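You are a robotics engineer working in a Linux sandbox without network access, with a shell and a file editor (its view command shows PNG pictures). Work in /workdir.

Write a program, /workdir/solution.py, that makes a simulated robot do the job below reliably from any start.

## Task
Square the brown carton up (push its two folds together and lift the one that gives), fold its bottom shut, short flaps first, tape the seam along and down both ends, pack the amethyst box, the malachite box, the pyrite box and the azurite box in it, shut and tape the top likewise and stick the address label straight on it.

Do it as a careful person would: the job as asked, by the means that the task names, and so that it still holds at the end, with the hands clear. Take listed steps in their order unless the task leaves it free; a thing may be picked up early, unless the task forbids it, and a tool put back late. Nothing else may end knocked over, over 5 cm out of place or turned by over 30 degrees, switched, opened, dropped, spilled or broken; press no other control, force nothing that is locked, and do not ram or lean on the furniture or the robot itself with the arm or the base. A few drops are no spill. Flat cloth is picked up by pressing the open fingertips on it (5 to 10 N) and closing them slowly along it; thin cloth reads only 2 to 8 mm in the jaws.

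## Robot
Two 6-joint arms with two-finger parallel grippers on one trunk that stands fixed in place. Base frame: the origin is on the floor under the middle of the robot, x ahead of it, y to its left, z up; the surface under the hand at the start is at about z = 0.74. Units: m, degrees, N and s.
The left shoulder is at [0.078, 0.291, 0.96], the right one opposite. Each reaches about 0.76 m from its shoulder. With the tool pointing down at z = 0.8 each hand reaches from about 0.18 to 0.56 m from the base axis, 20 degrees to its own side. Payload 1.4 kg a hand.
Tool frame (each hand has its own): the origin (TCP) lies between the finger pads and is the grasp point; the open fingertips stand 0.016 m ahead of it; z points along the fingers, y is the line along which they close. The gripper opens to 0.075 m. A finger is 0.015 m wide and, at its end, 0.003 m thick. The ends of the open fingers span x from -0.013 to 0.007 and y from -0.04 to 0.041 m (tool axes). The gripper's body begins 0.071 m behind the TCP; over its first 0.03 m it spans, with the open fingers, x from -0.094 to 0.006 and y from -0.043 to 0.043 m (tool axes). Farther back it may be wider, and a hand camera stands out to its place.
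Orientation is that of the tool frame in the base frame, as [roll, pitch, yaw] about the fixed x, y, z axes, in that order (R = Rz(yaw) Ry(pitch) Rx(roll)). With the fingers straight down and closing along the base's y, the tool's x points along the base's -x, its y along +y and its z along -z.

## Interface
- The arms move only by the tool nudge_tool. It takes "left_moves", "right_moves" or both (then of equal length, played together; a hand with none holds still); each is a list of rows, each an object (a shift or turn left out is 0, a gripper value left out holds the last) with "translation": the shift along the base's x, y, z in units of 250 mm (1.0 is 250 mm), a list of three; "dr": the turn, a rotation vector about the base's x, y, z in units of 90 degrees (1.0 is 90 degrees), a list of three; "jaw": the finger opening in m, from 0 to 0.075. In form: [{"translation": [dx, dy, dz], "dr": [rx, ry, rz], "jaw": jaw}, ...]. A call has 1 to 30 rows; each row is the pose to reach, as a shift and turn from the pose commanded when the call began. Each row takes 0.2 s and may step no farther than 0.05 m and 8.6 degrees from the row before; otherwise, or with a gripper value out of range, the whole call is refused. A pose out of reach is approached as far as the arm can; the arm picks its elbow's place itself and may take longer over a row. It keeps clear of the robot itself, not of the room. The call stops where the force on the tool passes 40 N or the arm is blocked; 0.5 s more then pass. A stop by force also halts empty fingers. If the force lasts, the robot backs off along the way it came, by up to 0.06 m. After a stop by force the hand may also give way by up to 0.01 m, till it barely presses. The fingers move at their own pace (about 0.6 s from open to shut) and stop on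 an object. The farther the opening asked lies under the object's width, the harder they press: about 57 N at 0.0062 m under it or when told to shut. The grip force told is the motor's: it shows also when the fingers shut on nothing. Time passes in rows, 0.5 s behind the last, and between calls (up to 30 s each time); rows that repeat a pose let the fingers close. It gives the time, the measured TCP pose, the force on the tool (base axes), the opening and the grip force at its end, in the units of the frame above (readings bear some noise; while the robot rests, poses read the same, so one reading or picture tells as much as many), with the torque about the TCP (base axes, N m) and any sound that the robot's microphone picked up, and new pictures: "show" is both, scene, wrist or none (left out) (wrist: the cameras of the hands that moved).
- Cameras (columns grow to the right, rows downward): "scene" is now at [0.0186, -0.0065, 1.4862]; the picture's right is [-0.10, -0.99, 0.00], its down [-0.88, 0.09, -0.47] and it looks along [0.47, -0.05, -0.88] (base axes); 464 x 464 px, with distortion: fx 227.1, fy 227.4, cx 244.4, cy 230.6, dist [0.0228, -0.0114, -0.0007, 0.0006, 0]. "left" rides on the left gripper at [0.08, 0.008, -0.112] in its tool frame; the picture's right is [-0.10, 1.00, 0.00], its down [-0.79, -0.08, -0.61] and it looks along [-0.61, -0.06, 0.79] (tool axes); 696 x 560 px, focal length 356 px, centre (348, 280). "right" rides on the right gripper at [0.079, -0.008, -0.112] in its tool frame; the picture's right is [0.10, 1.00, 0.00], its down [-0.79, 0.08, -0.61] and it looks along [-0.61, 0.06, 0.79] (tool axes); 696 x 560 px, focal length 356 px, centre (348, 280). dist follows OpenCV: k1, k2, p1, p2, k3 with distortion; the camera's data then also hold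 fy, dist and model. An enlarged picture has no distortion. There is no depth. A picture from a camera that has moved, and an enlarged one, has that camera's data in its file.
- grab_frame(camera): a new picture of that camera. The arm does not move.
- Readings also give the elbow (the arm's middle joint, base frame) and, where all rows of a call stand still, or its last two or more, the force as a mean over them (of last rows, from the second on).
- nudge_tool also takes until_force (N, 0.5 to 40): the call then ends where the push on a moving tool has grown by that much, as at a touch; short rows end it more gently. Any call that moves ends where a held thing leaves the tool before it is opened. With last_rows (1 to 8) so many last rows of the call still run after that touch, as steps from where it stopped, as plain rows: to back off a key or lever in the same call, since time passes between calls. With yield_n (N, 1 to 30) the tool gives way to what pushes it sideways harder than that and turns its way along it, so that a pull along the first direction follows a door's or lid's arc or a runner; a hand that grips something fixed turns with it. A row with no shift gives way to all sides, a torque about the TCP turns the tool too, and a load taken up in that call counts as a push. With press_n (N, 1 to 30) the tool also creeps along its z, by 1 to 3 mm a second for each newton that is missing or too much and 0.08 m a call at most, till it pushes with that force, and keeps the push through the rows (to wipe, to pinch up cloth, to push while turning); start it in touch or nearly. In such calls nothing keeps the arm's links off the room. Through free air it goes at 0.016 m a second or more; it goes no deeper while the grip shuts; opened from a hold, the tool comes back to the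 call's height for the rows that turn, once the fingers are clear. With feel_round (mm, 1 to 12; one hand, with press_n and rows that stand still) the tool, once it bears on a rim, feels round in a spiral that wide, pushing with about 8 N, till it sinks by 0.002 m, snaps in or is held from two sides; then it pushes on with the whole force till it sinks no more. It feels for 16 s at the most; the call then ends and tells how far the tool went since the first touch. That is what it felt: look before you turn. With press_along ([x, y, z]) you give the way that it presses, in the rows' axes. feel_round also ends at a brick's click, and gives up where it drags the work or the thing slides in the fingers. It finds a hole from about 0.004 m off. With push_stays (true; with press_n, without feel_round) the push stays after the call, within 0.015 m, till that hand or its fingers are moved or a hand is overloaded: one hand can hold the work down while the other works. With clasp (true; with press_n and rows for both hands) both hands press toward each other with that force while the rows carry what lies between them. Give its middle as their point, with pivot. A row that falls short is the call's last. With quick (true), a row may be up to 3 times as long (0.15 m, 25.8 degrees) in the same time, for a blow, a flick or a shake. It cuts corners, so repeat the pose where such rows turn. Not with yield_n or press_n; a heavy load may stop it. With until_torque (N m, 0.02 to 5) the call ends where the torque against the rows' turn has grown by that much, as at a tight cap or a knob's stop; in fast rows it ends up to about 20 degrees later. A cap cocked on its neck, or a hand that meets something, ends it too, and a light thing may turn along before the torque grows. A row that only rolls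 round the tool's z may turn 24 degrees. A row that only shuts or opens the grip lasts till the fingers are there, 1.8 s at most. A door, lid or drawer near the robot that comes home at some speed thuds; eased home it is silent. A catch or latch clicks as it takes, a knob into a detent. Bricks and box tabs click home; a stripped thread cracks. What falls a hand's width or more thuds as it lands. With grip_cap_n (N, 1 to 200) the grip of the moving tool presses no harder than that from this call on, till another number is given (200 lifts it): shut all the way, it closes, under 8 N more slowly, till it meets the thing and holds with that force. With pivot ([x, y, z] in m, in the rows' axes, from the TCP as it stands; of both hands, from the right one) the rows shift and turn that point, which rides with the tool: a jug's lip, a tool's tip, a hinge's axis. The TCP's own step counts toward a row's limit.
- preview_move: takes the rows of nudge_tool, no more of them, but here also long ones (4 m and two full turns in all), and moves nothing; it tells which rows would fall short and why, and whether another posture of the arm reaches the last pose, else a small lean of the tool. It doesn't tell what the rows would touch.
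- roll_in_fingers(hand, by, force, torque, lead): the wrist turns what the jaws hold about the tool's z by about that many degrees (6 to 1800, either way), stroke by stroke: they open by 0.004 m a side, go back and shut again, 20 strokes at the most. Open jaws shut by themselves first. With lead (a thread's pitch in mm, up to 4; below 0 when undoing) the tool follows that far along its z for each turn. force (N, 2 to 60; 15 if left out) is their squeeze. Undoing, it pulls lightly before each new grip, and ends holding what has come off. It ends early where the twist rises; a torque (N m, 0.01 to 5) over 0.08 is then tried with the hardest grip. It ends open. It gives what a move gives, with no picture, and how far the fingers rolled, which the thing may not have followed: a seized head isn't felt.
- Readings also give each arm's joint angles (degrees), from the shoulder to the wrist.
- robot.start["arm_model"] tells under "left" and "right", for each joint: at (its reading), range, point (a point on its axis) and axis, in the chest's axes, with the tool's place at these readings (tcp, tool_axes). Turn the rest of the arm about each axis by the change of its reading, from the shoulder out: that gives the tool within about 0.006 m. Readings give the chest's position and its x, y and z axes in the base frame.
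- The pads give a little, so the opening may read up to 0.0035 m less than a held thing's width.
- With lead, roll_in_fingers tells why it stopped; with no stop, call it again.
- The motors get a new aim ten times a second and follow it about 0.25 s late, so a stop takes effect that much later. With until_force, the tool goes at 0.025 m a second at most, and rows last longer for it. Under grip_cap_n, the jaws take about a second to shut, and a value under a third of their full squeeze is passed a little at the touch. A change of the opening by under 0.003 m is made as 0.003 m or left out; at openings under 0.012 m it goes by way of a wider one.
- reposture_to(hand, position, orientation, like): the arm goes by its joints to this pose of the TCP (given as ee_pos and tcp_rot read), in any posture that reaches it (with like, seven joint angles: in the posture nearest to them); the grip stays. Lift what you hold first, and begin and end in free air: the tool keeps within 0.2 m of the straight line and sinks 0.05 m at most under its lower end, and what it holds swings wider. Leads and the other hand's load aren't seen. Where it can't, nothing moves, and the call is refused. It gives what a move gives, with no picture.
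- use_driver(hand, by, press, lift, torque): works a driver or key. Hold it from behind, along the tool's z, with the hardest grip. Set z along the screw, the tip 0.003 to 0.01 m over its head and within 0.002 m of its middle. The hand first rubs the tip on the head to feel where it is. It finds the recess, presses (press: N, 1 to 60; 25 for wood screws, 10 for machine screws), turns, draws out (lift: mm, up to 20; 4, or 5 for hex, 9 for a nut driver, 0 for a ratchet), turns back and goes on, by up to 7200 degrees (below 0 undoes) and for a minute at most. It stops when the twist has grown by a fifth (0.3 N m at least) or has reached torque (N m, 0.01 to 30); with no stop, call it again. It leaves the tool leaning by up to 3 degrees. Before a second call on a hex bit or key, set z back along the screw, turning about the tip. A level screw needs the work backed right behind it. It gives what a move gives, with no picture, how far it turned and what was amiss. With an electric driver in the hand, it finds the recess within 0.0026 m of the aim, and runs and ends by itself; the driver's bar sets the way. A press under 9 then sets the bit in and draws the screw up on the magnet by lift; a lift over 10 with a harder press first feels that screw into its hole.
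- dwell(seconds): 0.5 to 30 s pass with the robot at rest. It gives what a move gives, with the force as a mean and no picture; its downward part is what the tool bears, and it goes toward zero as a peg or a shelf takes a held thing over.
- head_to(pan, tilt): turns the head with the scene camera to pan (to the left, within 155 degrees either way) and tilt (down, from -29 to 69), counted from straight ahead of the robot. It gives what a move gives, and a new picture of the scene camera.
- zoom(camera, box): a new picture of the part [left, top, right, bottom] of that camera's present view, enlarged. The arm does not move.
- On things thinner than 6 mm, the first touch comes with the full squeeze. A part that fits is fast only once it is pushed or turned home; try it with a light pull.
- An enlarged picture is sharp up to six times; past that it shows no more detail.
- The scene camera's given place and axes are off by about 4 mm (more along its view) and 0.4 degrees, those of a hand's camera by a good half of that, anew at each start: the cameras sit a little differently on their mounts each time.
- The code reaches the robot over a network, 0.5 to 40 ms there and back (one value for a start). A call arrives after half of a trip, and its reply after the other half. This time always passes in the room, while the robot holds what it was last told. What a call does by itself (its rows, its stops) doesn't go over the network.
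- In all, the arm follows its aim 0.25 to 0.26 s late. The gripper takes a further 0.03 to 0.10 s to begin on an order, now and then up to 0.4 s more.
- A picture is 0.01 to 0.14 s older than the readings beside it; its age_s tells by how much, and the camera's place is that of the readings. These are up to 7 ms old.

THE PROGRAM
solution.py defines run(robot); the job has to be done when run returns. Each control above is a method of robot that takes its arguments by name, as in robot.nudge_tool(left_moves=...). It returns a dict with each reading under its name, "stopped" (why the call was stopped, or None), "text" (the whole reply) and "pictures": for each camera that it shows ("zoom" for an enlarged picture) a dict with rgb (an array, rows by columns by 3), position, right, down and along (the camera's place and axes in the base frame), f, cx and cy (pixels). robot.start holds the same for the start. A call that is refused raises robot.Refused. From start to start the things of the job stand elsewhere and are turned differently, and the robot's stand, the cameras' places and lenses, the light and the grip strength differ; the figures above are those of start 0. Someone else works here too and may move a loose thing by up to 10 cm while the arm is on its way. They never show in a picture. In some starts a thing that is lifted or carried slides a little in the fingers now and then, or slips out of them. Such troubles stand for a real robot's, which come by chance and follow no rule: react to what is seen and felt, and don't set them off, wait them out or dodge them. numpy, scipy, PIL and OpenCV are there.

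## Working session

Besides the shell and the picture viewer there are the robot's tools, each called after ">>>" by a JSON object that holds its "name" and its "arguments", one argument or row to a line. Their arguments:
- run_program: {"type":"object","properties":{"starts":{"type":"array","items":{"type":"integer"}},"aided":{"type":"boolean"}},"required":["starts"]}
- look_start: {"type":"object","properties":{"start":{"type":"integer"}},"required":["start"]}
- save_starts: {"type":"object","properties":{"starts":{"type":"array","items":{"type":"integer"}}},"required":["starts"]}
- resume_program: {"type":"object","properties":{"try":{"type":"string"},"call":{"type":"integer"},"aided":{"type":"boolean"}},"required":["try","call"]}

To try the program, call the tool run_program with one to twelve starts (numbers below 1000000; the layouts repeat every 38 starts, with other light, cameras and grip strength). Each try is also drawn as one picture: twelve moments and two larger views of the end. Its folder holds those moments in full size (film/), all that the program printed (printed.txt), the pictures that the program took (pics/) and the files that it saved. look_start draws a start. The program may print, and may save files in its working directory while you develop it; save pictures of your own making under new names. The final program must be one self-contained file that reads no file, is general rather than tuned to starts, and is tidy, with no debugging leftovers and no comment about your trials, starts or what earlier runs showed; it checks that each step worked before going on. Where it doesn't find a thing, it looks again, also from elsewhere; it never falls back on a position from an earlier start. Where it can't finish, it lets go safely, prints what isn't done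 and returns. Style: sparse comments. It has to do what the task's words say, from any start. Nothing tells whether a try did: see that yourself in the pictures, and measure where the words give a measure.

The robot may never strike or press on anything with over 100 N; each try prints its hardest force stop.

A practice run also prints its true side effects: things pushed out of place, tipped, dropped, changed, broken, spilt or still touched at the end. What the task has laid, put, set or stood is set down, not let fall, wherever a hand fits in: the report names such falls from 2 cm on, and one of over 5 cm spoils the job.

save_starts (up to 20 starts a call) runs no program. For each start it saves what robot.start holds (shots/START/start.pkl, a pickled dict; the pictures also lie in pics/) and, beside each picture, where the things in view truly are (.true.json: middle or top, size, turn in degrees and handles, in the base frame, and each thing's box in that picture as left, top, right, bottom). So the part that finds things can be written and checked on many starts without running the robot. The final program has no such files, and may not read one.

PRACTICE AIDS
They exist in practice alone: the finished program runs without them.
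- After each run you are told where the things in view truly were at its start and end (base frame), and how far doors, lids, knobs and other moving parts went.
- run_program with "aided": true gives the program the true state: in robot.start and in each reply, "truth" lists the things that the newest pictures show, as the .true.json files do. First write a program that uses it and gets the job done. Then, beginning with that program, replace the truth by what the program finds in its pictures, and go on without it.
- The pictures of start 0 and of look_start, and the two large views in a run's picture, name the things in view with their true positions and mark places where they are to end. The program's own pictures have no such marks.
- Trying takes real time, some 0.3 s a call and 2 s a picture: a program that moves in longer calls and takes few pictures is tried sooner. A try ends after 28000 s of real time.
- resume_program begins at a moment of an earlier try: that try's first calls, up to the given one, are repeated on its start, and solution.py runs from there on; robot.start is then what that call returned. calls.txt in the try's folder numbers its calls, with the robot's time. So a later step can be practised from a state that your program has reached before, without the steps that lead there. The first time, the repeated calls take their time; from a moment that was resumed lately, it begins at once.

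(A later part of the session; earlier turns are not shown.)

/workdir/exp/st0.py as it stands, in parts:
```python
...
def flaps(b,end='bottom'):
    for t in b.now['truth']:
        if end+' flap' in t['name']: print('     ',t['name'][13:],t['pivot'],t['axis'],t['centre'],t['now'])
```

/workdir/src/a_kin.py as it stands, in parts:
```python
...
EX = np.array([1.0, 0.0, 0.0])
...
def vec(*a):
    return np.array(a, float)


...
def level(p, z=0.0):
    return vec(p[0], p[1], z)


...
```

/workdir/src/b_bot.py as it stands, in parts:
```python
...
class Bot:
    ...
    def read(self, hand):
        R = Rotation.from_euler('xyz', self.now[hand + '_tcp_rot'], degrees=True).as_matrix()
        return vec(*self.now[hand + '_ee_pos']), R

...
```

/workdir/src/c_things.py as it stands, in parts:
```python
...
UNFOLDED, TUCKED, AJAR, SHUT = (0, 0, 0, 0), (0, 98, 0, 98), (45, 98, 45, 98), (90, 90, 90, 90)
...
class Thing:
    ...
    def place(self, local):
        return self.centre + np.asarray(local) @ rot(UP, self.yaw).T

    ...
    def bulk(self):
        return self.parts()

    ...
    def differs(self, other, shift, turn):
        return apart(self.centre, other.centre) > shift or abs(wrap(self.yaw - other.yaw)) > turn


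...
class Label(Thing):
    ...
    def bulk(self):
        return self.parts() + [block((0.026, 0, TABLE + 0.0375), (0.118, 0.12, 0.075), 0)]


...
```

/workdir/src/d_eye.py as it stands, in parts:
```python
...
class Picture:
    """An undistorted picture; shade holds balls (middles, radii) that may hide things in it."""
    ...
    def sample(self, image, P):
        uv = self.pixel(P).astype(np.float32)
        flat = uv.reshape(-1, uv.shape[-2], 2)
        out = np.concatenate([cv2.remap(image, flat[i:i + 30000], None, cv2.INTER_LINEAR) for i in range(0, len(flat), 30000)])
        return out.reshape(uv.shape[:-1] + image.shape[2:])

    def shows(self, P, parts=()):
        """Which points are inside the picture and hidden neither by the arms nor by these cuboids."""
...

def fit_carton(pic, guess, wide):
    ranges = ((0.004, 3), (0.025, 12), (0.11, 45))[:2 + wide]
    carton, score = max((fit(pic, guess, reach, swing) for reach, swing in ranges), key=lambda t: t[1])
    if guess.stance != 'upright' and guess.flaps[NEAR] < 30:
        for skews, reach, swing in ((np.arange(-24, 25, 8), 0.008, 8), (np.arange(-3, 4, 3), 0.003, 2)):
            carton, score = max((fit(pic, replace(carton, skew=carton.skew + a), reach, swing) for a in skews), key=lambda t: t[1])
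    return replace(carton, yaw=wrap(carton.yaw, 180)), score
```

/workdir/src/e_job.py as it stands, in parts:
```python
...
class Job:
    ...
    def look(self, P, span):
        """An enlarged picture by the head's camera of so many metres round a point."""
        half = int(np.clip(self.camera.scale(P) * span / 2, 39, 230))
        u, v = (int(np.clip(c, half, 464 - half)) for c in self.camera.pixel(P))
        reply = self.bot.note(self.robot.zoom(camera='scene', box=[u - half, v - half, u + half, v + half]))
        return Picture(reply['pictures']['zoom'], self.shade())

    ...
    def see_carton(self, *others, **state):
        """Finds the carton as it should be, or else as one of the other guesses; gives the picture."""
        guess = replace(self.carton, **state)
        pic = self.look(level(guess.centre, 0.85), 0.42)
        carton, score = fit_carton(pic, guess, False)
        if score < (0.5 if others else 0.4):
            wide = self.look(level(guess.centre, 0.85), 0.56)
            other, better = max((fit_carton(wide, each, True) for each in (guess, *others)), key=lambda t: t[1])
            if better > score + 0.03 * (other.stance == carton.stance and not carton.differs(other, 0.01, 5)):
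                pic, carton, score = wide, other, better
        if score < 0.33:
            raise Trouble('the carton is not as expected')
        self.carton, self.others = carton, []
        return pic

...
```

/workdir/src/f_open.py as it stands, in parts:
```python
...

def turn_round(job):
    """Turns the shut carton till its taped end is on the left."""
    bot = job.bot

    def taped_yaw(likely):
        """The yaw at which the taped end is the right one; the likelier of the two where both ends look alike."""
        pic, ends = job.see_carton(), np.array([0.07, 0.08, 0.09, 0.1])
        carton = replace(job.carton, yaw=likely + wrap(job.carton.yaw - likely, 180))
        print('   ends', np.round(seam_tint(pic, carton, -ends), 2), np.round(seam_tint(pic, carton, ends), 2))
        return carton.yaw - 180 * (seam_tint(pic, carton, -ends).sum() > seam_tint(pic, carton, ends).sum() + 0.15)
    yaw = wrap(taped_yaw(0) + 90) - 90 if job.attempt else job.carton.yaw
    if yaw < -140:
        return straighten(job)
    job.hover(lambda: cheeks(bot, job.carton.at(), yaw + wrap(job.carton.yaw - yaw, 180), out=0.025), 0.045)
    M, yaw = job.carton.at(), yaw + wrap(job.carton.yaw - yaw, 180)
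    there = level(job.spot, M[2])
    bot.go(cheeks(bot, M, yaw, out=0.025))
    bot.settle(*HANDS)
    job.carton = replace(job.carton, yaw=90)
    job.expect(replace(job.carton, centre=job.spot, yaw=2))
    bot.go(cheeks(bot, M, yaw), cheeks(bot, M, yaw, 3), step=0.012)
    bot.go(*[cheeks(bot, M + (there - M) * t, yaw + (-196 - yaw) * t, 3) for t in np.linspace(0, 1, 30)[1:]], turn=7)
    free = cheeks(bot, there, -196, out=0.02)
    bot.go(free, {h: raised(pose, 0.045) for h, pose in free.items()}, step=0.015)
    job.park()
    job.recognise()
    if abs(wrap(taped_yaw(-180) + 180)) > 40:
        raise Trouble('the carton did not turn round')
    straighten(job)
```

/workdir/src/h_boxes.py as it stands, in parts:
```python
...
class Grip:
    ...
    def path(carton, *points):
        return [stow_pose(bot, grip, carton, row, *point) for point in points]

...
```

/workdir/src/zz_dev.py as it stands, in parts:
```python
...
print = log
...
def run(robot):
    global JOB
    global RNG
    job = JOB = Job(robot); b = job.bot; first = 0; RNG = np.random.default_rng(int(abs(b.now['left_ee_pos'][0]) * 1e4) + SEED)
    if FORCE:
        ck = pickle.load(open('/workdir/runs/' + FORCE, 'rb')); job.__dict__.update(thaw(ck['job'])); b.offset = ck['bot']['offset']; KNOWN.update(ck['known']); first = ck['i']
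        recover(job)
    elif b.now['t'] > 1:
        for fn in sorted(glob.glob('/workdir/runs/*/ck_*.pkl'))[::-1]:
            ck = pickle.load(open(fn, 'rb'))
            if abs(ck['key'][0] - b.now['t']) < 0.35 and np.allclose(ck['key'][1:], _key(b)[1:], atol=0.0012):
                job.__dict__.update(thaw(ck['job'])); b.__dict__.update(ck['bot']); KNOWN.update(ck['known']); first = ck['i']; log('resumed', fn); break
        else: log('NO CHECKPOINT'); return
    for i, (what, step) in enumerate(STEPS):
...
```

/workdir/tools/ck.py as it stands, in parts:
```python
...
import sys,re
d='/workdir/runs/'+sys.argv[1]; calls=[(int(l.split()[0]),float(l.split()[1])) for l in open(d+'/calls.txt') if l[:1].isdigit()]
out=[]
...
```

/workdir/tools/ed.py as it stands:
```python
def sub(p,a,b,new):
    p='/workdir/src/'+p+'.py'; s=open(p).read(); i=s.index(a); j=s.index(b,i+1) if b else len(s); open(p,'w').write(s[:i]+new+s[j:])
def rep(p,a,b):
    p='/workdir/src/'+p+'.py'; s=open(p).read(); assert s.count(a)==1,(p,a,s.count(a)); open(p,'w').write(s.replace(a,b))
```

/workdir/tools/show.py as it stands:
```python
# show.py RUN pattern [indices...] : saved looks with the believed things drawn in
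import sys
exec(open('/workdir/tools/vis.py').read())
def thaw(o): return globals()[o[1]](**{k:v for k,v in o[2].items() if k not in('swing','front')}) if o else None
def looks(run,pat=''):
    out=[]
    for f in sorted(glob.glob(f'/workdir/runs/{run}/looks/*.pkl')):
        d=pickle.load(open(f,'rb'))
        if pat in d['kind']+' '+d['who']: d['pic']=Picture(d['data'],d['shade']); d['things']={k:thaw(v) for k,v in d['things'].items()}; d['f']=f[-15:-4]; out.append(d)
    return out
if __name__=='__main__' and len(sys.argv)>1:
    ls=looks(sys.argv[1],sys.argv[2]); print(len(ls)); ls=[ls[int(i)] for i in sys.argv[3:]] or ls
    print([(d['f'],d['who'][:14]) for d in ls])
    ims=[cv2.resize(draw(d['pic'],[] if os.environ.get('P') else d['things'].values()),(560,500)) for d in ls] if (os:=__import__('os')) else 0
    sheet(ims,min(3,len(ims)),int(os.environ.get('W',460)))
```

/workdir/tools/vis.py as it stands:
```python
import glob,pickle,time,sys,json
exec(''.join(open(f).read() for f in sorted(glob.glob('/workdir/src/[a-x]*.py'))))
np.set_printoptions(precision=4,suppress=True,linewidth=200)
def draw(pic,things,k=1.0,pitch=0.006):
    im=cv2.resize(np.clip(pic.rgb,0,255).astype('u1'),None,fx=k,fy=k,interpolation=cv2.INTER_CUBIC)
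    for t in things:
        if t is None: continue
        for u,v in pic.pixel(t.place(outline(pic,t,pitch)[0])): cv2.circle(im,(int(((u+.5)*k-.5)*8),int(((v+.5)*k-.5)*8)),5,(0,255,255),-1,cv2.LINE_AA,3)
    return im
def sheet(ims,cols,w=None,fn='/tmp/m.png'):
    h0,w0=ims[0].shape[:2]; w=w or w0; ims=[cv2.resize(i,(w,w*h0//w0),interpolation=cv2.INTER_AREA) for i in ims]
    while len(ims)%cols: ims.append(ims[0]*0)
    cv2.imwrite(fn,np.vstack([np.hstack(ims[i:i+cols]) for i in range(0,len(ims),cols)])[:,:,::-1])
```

View /tmp/m.png

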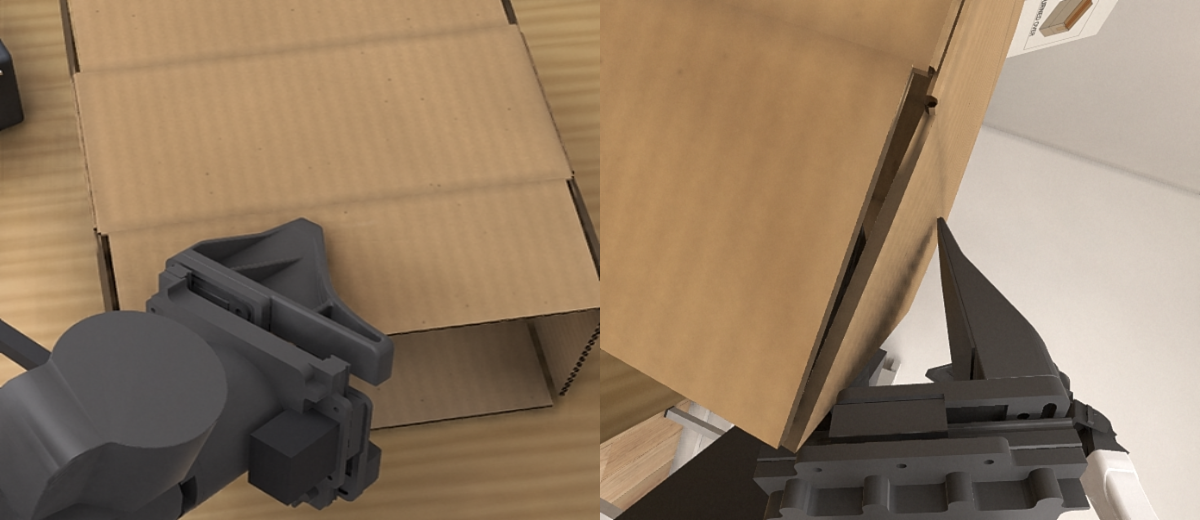

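```bash
cd /workdir && cat > tools/pics.py <<'EOF'
# pics.py RUN t0 t1 [every] : sheet of the program's own pictures between two robot times
import sys,glob,json,os
A=sys.argv[1:]; sys.argv=sys.argv[:1]
exec(open('/workdir/tools/vis.py').read())
def runpics(run,t0=0,t1=1e9):
    d='/workdir/runs/'+run; T={int(l.split()[0]):float(l.split()[1]) for l in open(d+'/calls.txt') if l[:1].isdigit()}
    out=[]
    for f in sorted(glob.glob(d+'/pics/*.png')):
        n=int(os.path.basename(f).split('_')[0])
        if t0<=T.get(n,0)<=t1: out.append((n,T.get(n,0),f))
    return out
def load(f):
    j=json.load(open(f[:-4]+'.json')); j['rgb']=cv2.imread(f)[:,:,::-1]; return j
if A:
    ps=runpics(A[0],float(A[1]),float(A[2]))[::int(A[3]) if len(A)>3 else 1]
    ims=[]
    for n,t,f in ps[:int(os.environ.get('N',20))]:
        im=cv2.resize(cv2.imread(f)[:,:,::-1],(400,400),interpolation=cv2.INTER_AREA).copy(); cv2.putText(im,f'{n} {t:.0f}s',(4,24),0,0.8,(255,255,0),2); ims.append(im)
    print(len(ps)); sheet(ims,int(os.environ.get('C',5)),int(os.environ.get('W',250)))
EOF
ls runs/110_start126/pics | tail -4; cat runs/110_start126/pics/$(ls runs/110_start126/pics | grep zoom.json | tail -1) | cut -c1-400; python3 tools/pics.py 110_start126 560 760
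```

```text
509_zoom.json
509_zoom.png
517_zoom.json
517_zoom.png
{"position": [0.0225, -0.012, 1.4908], "right": [-0.173, -0.9849, 0.0], "down": [-0.8357, 0.1468, -0.5292], "along": [0.5212, -0.0915, -0.8485], "f": 952.3, "cx": -113.1, "cy": 322.5, "age_s": 0.112}
17
```

View /tmp/m.png

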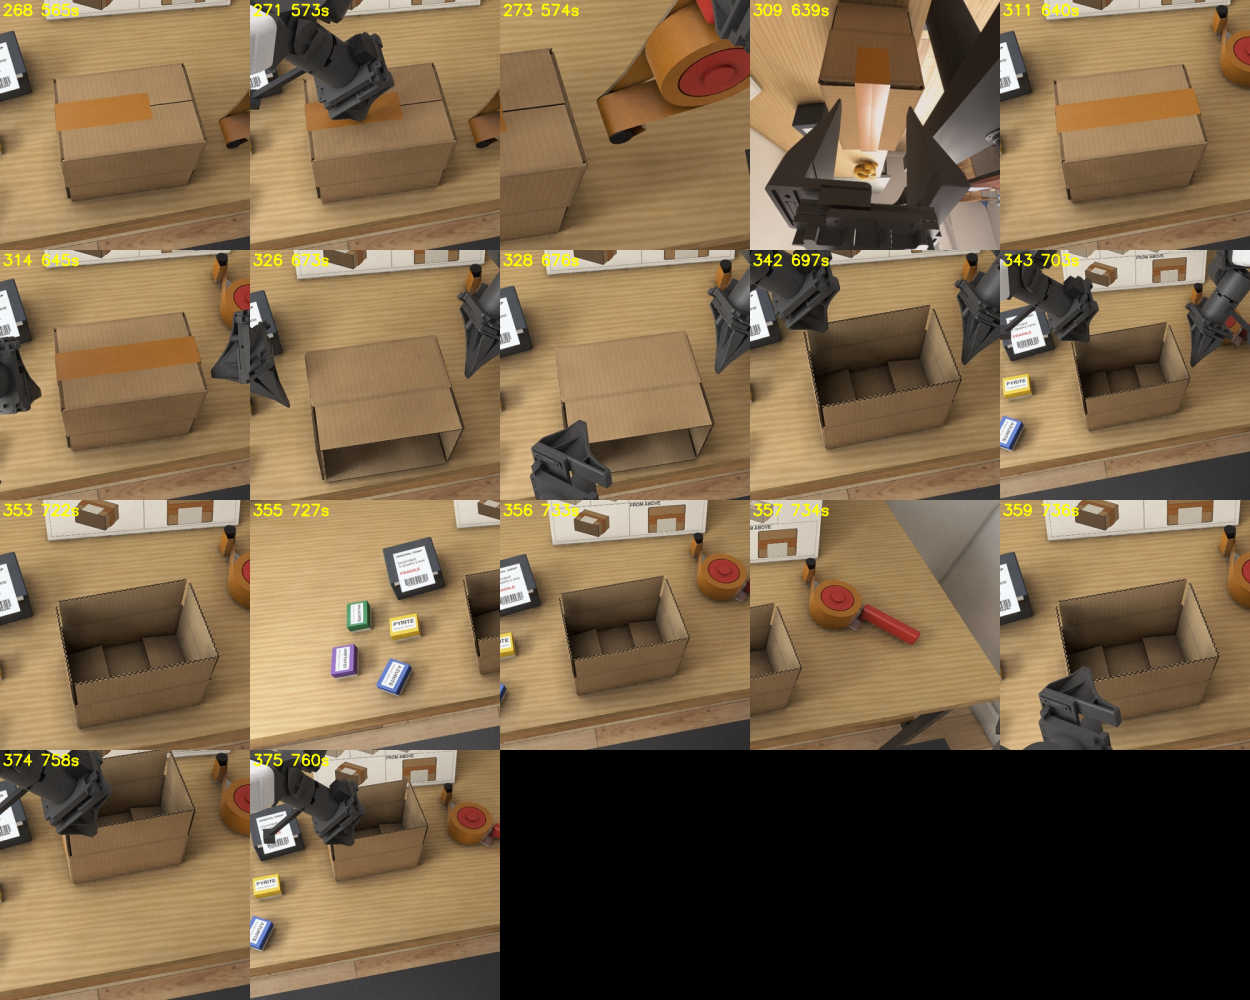

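```bash
cd /workdir && ls -d runs/*/looks | wc -l; du -sh runs | cut -f1; df -h /workdir | tail -1; cat > /tmp/t5.py <<'EOF'
import sys; sys.argv=sys.argv[:1]
exec(open('/workdir/tools/show.py').read())
import collections
def top_light(pic,c):
    (m,half,_),=c.bulk()
    g=np.array([(m[0]+x*half[0],m[1]+y*half[1],m[2]+half[2]) for x in np.linspace(-0.8,0.8,9) for y in np.linspace(-0.8,0.8,11)])
    P=c.place(g); P=P[pic.shows(P)]
    return pic.sample(pic.light,P) if len(P)>20 else None
S=collections.defaultdict(list); n=0; keep=[]
for run in sorted(glob.glob('/workdir/runs/1[01][0-9]_start*')+glob.glob('/workdir/runs/09[0-9]_start*')):
    fs=sorted(glob.glob(run+'/looks/*.pkl'))
    if len(fs)<60: continue
    n+=1; ds=[pickle.load(open(f,'rb')) for f in fs]
    for f,d,nx in zip(fs,ds,ds[1:]):
        if not d['who'].startswith('see_carton') or nx['who']==d['who'] or nx['things']['carton'] is None: continue
        c=thaw(nx['things']['carton']); c0=thaw(d['things']['carton'])
        if c.stance!=c0.stance or c.differs(c0,0.03,10) or c.stance=='flat': continue
        kind=c.stance+str(c.flaps[:2])*(c.stance!='lying')
        if 'recognise' in d['who'] or 'square_up' in d['who']: keep.append((f,nx['things']['carton']))
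        if len([1 for r,_ in S[kind] if r==run])>=2: continue
        l=top_light(Picture(d['data'],d['shade']),c)
        if l is not None: S[kind].append((run,np.percentile(l,(15,50,85))))
print(n,len(keep)); pickle.dump(keep,open('/tmp/keep.pkl','wb'))
for k,v in S.items():
    a=np.array([x for _,x in v]); print(k,len(v),'p15',np.round(np.percentile(a[:,0],(0,5,50,95,100)),2),'p50',np.round(np.percentile(a[:,1],(0,5,50,95,100)),2),'spread',np.round(np.percentile(a[:,2]-a[:,0],(0,5,50,95,100)),2))
EOF
time python3 /tmp/t5.py
```

```text
170
15G
/dev/vda        252G   16G   66G  20% /
65 438
lying 100 p15 [-0.97 -0.23 -0.05 -0.02  0.02] p50 [-0.51 -0.05  0.01  0.1   0.18] spread [0.05 0.06 0.09 0.42 0.73]
bottom up(0, 98) 115 p15 [-1.77 -1.49 -0.93 -0.43 -0.3 ] p50 [-1.14 -0.88 -0.47 -0.03  0.19] spread [0.38 0.48 0.7  1.09 1.32]
bottom up(45, 98) 112 p15 [-1.33 -1.16 -0.9  -0.65 -0.22] p50 [-0.52 -0.31 -0.13  0.05  0.1 ] spread [0.4  0.7  0.97 1.28 1.48]
bottom up(90, 90) 112 p15 [-1.19 -0.47 -0.13 -0.02  0.04] p50 [-0.37 -0.14 -0.01  0.09  0.12] spread [0.07 0.12 0.19 0.58 1.08]
upright(0, 0) 90 p15 [-1.73 -1.31 -1.01 -0.73 -0.21] p50 [-1.09 -0.81 -0.61 -0.4  -0.1 ] spread [0.14 0.53 0.74 1.29 1.62]
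upright(0, 98) 78 p15 [-1.63 -1.39 -0.82 -0.35 -0.2 ] p50 [-1.06 -0.82 -0.45 -0.09  0.1 ] spread [0.32 0.36 0.68 1.04 1.19]
upright(45, 98) 78 p15 [-1.13 -1.08 -0.72 -0.38 -0.26] p50 [-0.37 -0.29 -0.12 -0.    0.04] spread [0.36 0.41 0.82 1.19 1.23]
upright(90, 90) 72 p15 [-0.81 -0.41 -0.18 -0.08 -0.04] p50 [-0.21 -0.14 -0.05  0.04  0.05] spread [0.08 0.14 0.19 0.45 0.79]
bottom up(0, 0) 77 p15 [-1.7  -1.58 -1.16 -0.89 -0.85] p50 [-1.05 -0.9  -0.65 -0.48 -0.41] spread [0.64 0.67 0.93 1.61 1.91]
bottom up(60, 98) 2 p15 [-1.15 -1.15 -1.14 -1.14 -1.14] p50 [-0.28 -0.28 -0.28 -0.28 -0.28] spread [1.16 1.16 1.16 1.16 1.16]
upright(60, 98) 2 p15 [-0.04 -0.04 -0.04 -0.03 -0.03] p50 [0.01 0.02 0.02 0.02 0.02] spread [0.58 0.58 0.58 0.58 0.58]
real	0m16.244s
user	0m8.266s
sys	0m2.517s
```

```bash
cd /workdir && cat > /tmp/e6.py <<'EOF'
exec(open('/workdir/tools/ed.py').read())
rep('d_eye','def fit_carton(pic, guess, wide):','''def top_agrees(pic, carton):
    """1 if it is dark where the carton would be open from above, or light where it would be closed; else down to 0.6."""
    middle, half, _ = carton.bulk()[0]
    top = carton.place([middle + half * vec(x, y, 1) for x in np.linspace(-0.8, 0.8, 9) for y in np.linspace(-0.8, 0.8, 11)])
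    top = top[pic.shows(top)]
    sign = 1 if carton.stance == 'lying' or carton.is_shut else -1 if carton.flaps == UNFOLDED else 0
    return 1 if len(top) < 20 else 1 + np.clip(sign * (np.median(pic.sample(pic.light, top)) + 0.27) * 3, -0.4, 0)


def fit_carton(pic, guess, wide):''')
rep('e_job','''        guess = replace(self.carton, **state)
        pic = self.look(level(guess.centre, 0.85), 0.42)
        carton, score = fit_carton(pic, guess, False)
''','''        def rated(pic, guess, wide):
            carton, score = fit_carton(pic, guess, wide)
            return carton, score * (top_agrees(pic, carton) if others else 1)
        guess = replace(self.carton, **state)
        pic = self.look(level(guess.centre, 0.85), 0.42)
        carton, score = rated(pic, guess, False)
''')
rep('e_job',"max((fit_carton(wide, each, True) for each","max((rated(wide, each, True) for each")
EOF
python3 /tmp/e6.py; cat > /tmp/t6.py <<'EOF'
import sys; part=int(sys.argv[1]); sys.argv=sys.argv[:1]
exec(open('/workdir/tools/show.py').read())
keep=pickle.load(open('/tmp/keep.pkl','rb'))[::-1]
rows=[]
for f,c in keep[part:140:2]:
    d=pickle.load(open(f,'rb')); c=thaw(c); pic=Picture(d['data'],d['shade'])
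    if 'turn_round' in d['who'] or 'recover' in d['who']: continue
    t,sc=fit_carton(pic,c,False); a=top_agrees(pic,t)
    alts={'lying':[replace(c,stance='bottom up',centre=c.centre-EX*0.025),replace(c,stance='upright',flaps=UNFOLDED)][:1+c.is_shut],'upright':[replace(c,stance='lying',flaps=SHUT,centre=c.centre+EX*0.025)],'bottom up':[replace(c,stance='lying',centre=c.centre+EX*0.025)]}[c.stance]
    r=[fit_carton(pic,k,True) for k in alts]
    rows.append((c.stance,round(sc,2),round(a,2),round(max(s for _,s in r),2),round(max(s*top_agrees(pic,k) for k,s in r),2),f.split('/')[3]))
print(len(rows))
for r in sorted(rows,key=lambda r:r[1]*r[2]-r[4])[:4]: print('new',r)
for r in sorted(rows,key=lambda r:r[1]-r[3])[:3]: print('old',r)
EOF
(python3 /tmp/t6.py 0 > /tmp/o0.txt 2>&1 &); python3 /tmp/t6.py 1; sleep 20; cat /tmp/o0.txt; python3 tools/pics.py 110_start102 330 1000 2
```

```text
37
new ('lying', np.float64(0.26), np.float32(1.0), np.float64(0.29), np.float64(0.29), '109_start72')
new ('bottom up', np.float64(0.5), np.float32(1.0), np.float64(0.47), np.float64(0.28), '111_start126')
new ('upright', np.float64(0.52), np.float32(1.0), np.float64(0.45), np.float64(0.27), '108_start32')
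new ('upright', np.float64(0.51), np.float32(1.0), np.float64(0.42), np.float64(0.25), '109_start60')
old ('lying', np.float64(0.26), np.float32(1.0), np.float64(0.29), np.float64(0.29), '109_start72')
old ('bottom up', np.float64(0.5), np.float32(1.0), np.float64(0.47), np.float64(0.28), '111_start126')
old ('upright', np.float64(0.52), np.float32(1.0), np.float64(0.45), np.float64(0.27), '108_start32')
33
new ('bottom up', np.float64(0.52), np.float32(1.0), np.float64(0.35), np.float64(0.35), '108_start31')
new ('upright', np.float64(0.5), np.float32(1.0), np.float64(0.53), np.float64(0.32), '111_start126')
new ('lying', np.float64(0.63), np.float32(1.0), np.float64(0.39), np.float64(0.39), '109_start60')
new ('upright', np.float64(0.51), np.float32(1.0), np.float64(0.45), np.float64(0.27), '108_start37')
old ('upright', np.float64(0.5), np.float32(1.0), np.float64(0.53), np.float64(0.32), '111_start126')
old ('upright', np.float64(0.51), np.float32(1.0), np.float64(0.45), np.float64(0.27), '108_start37')
old ('upright', np.float64(0.56), np.float32(1.0), np.float64(0.46), np.float64(0.28), '109_start68')
33
```

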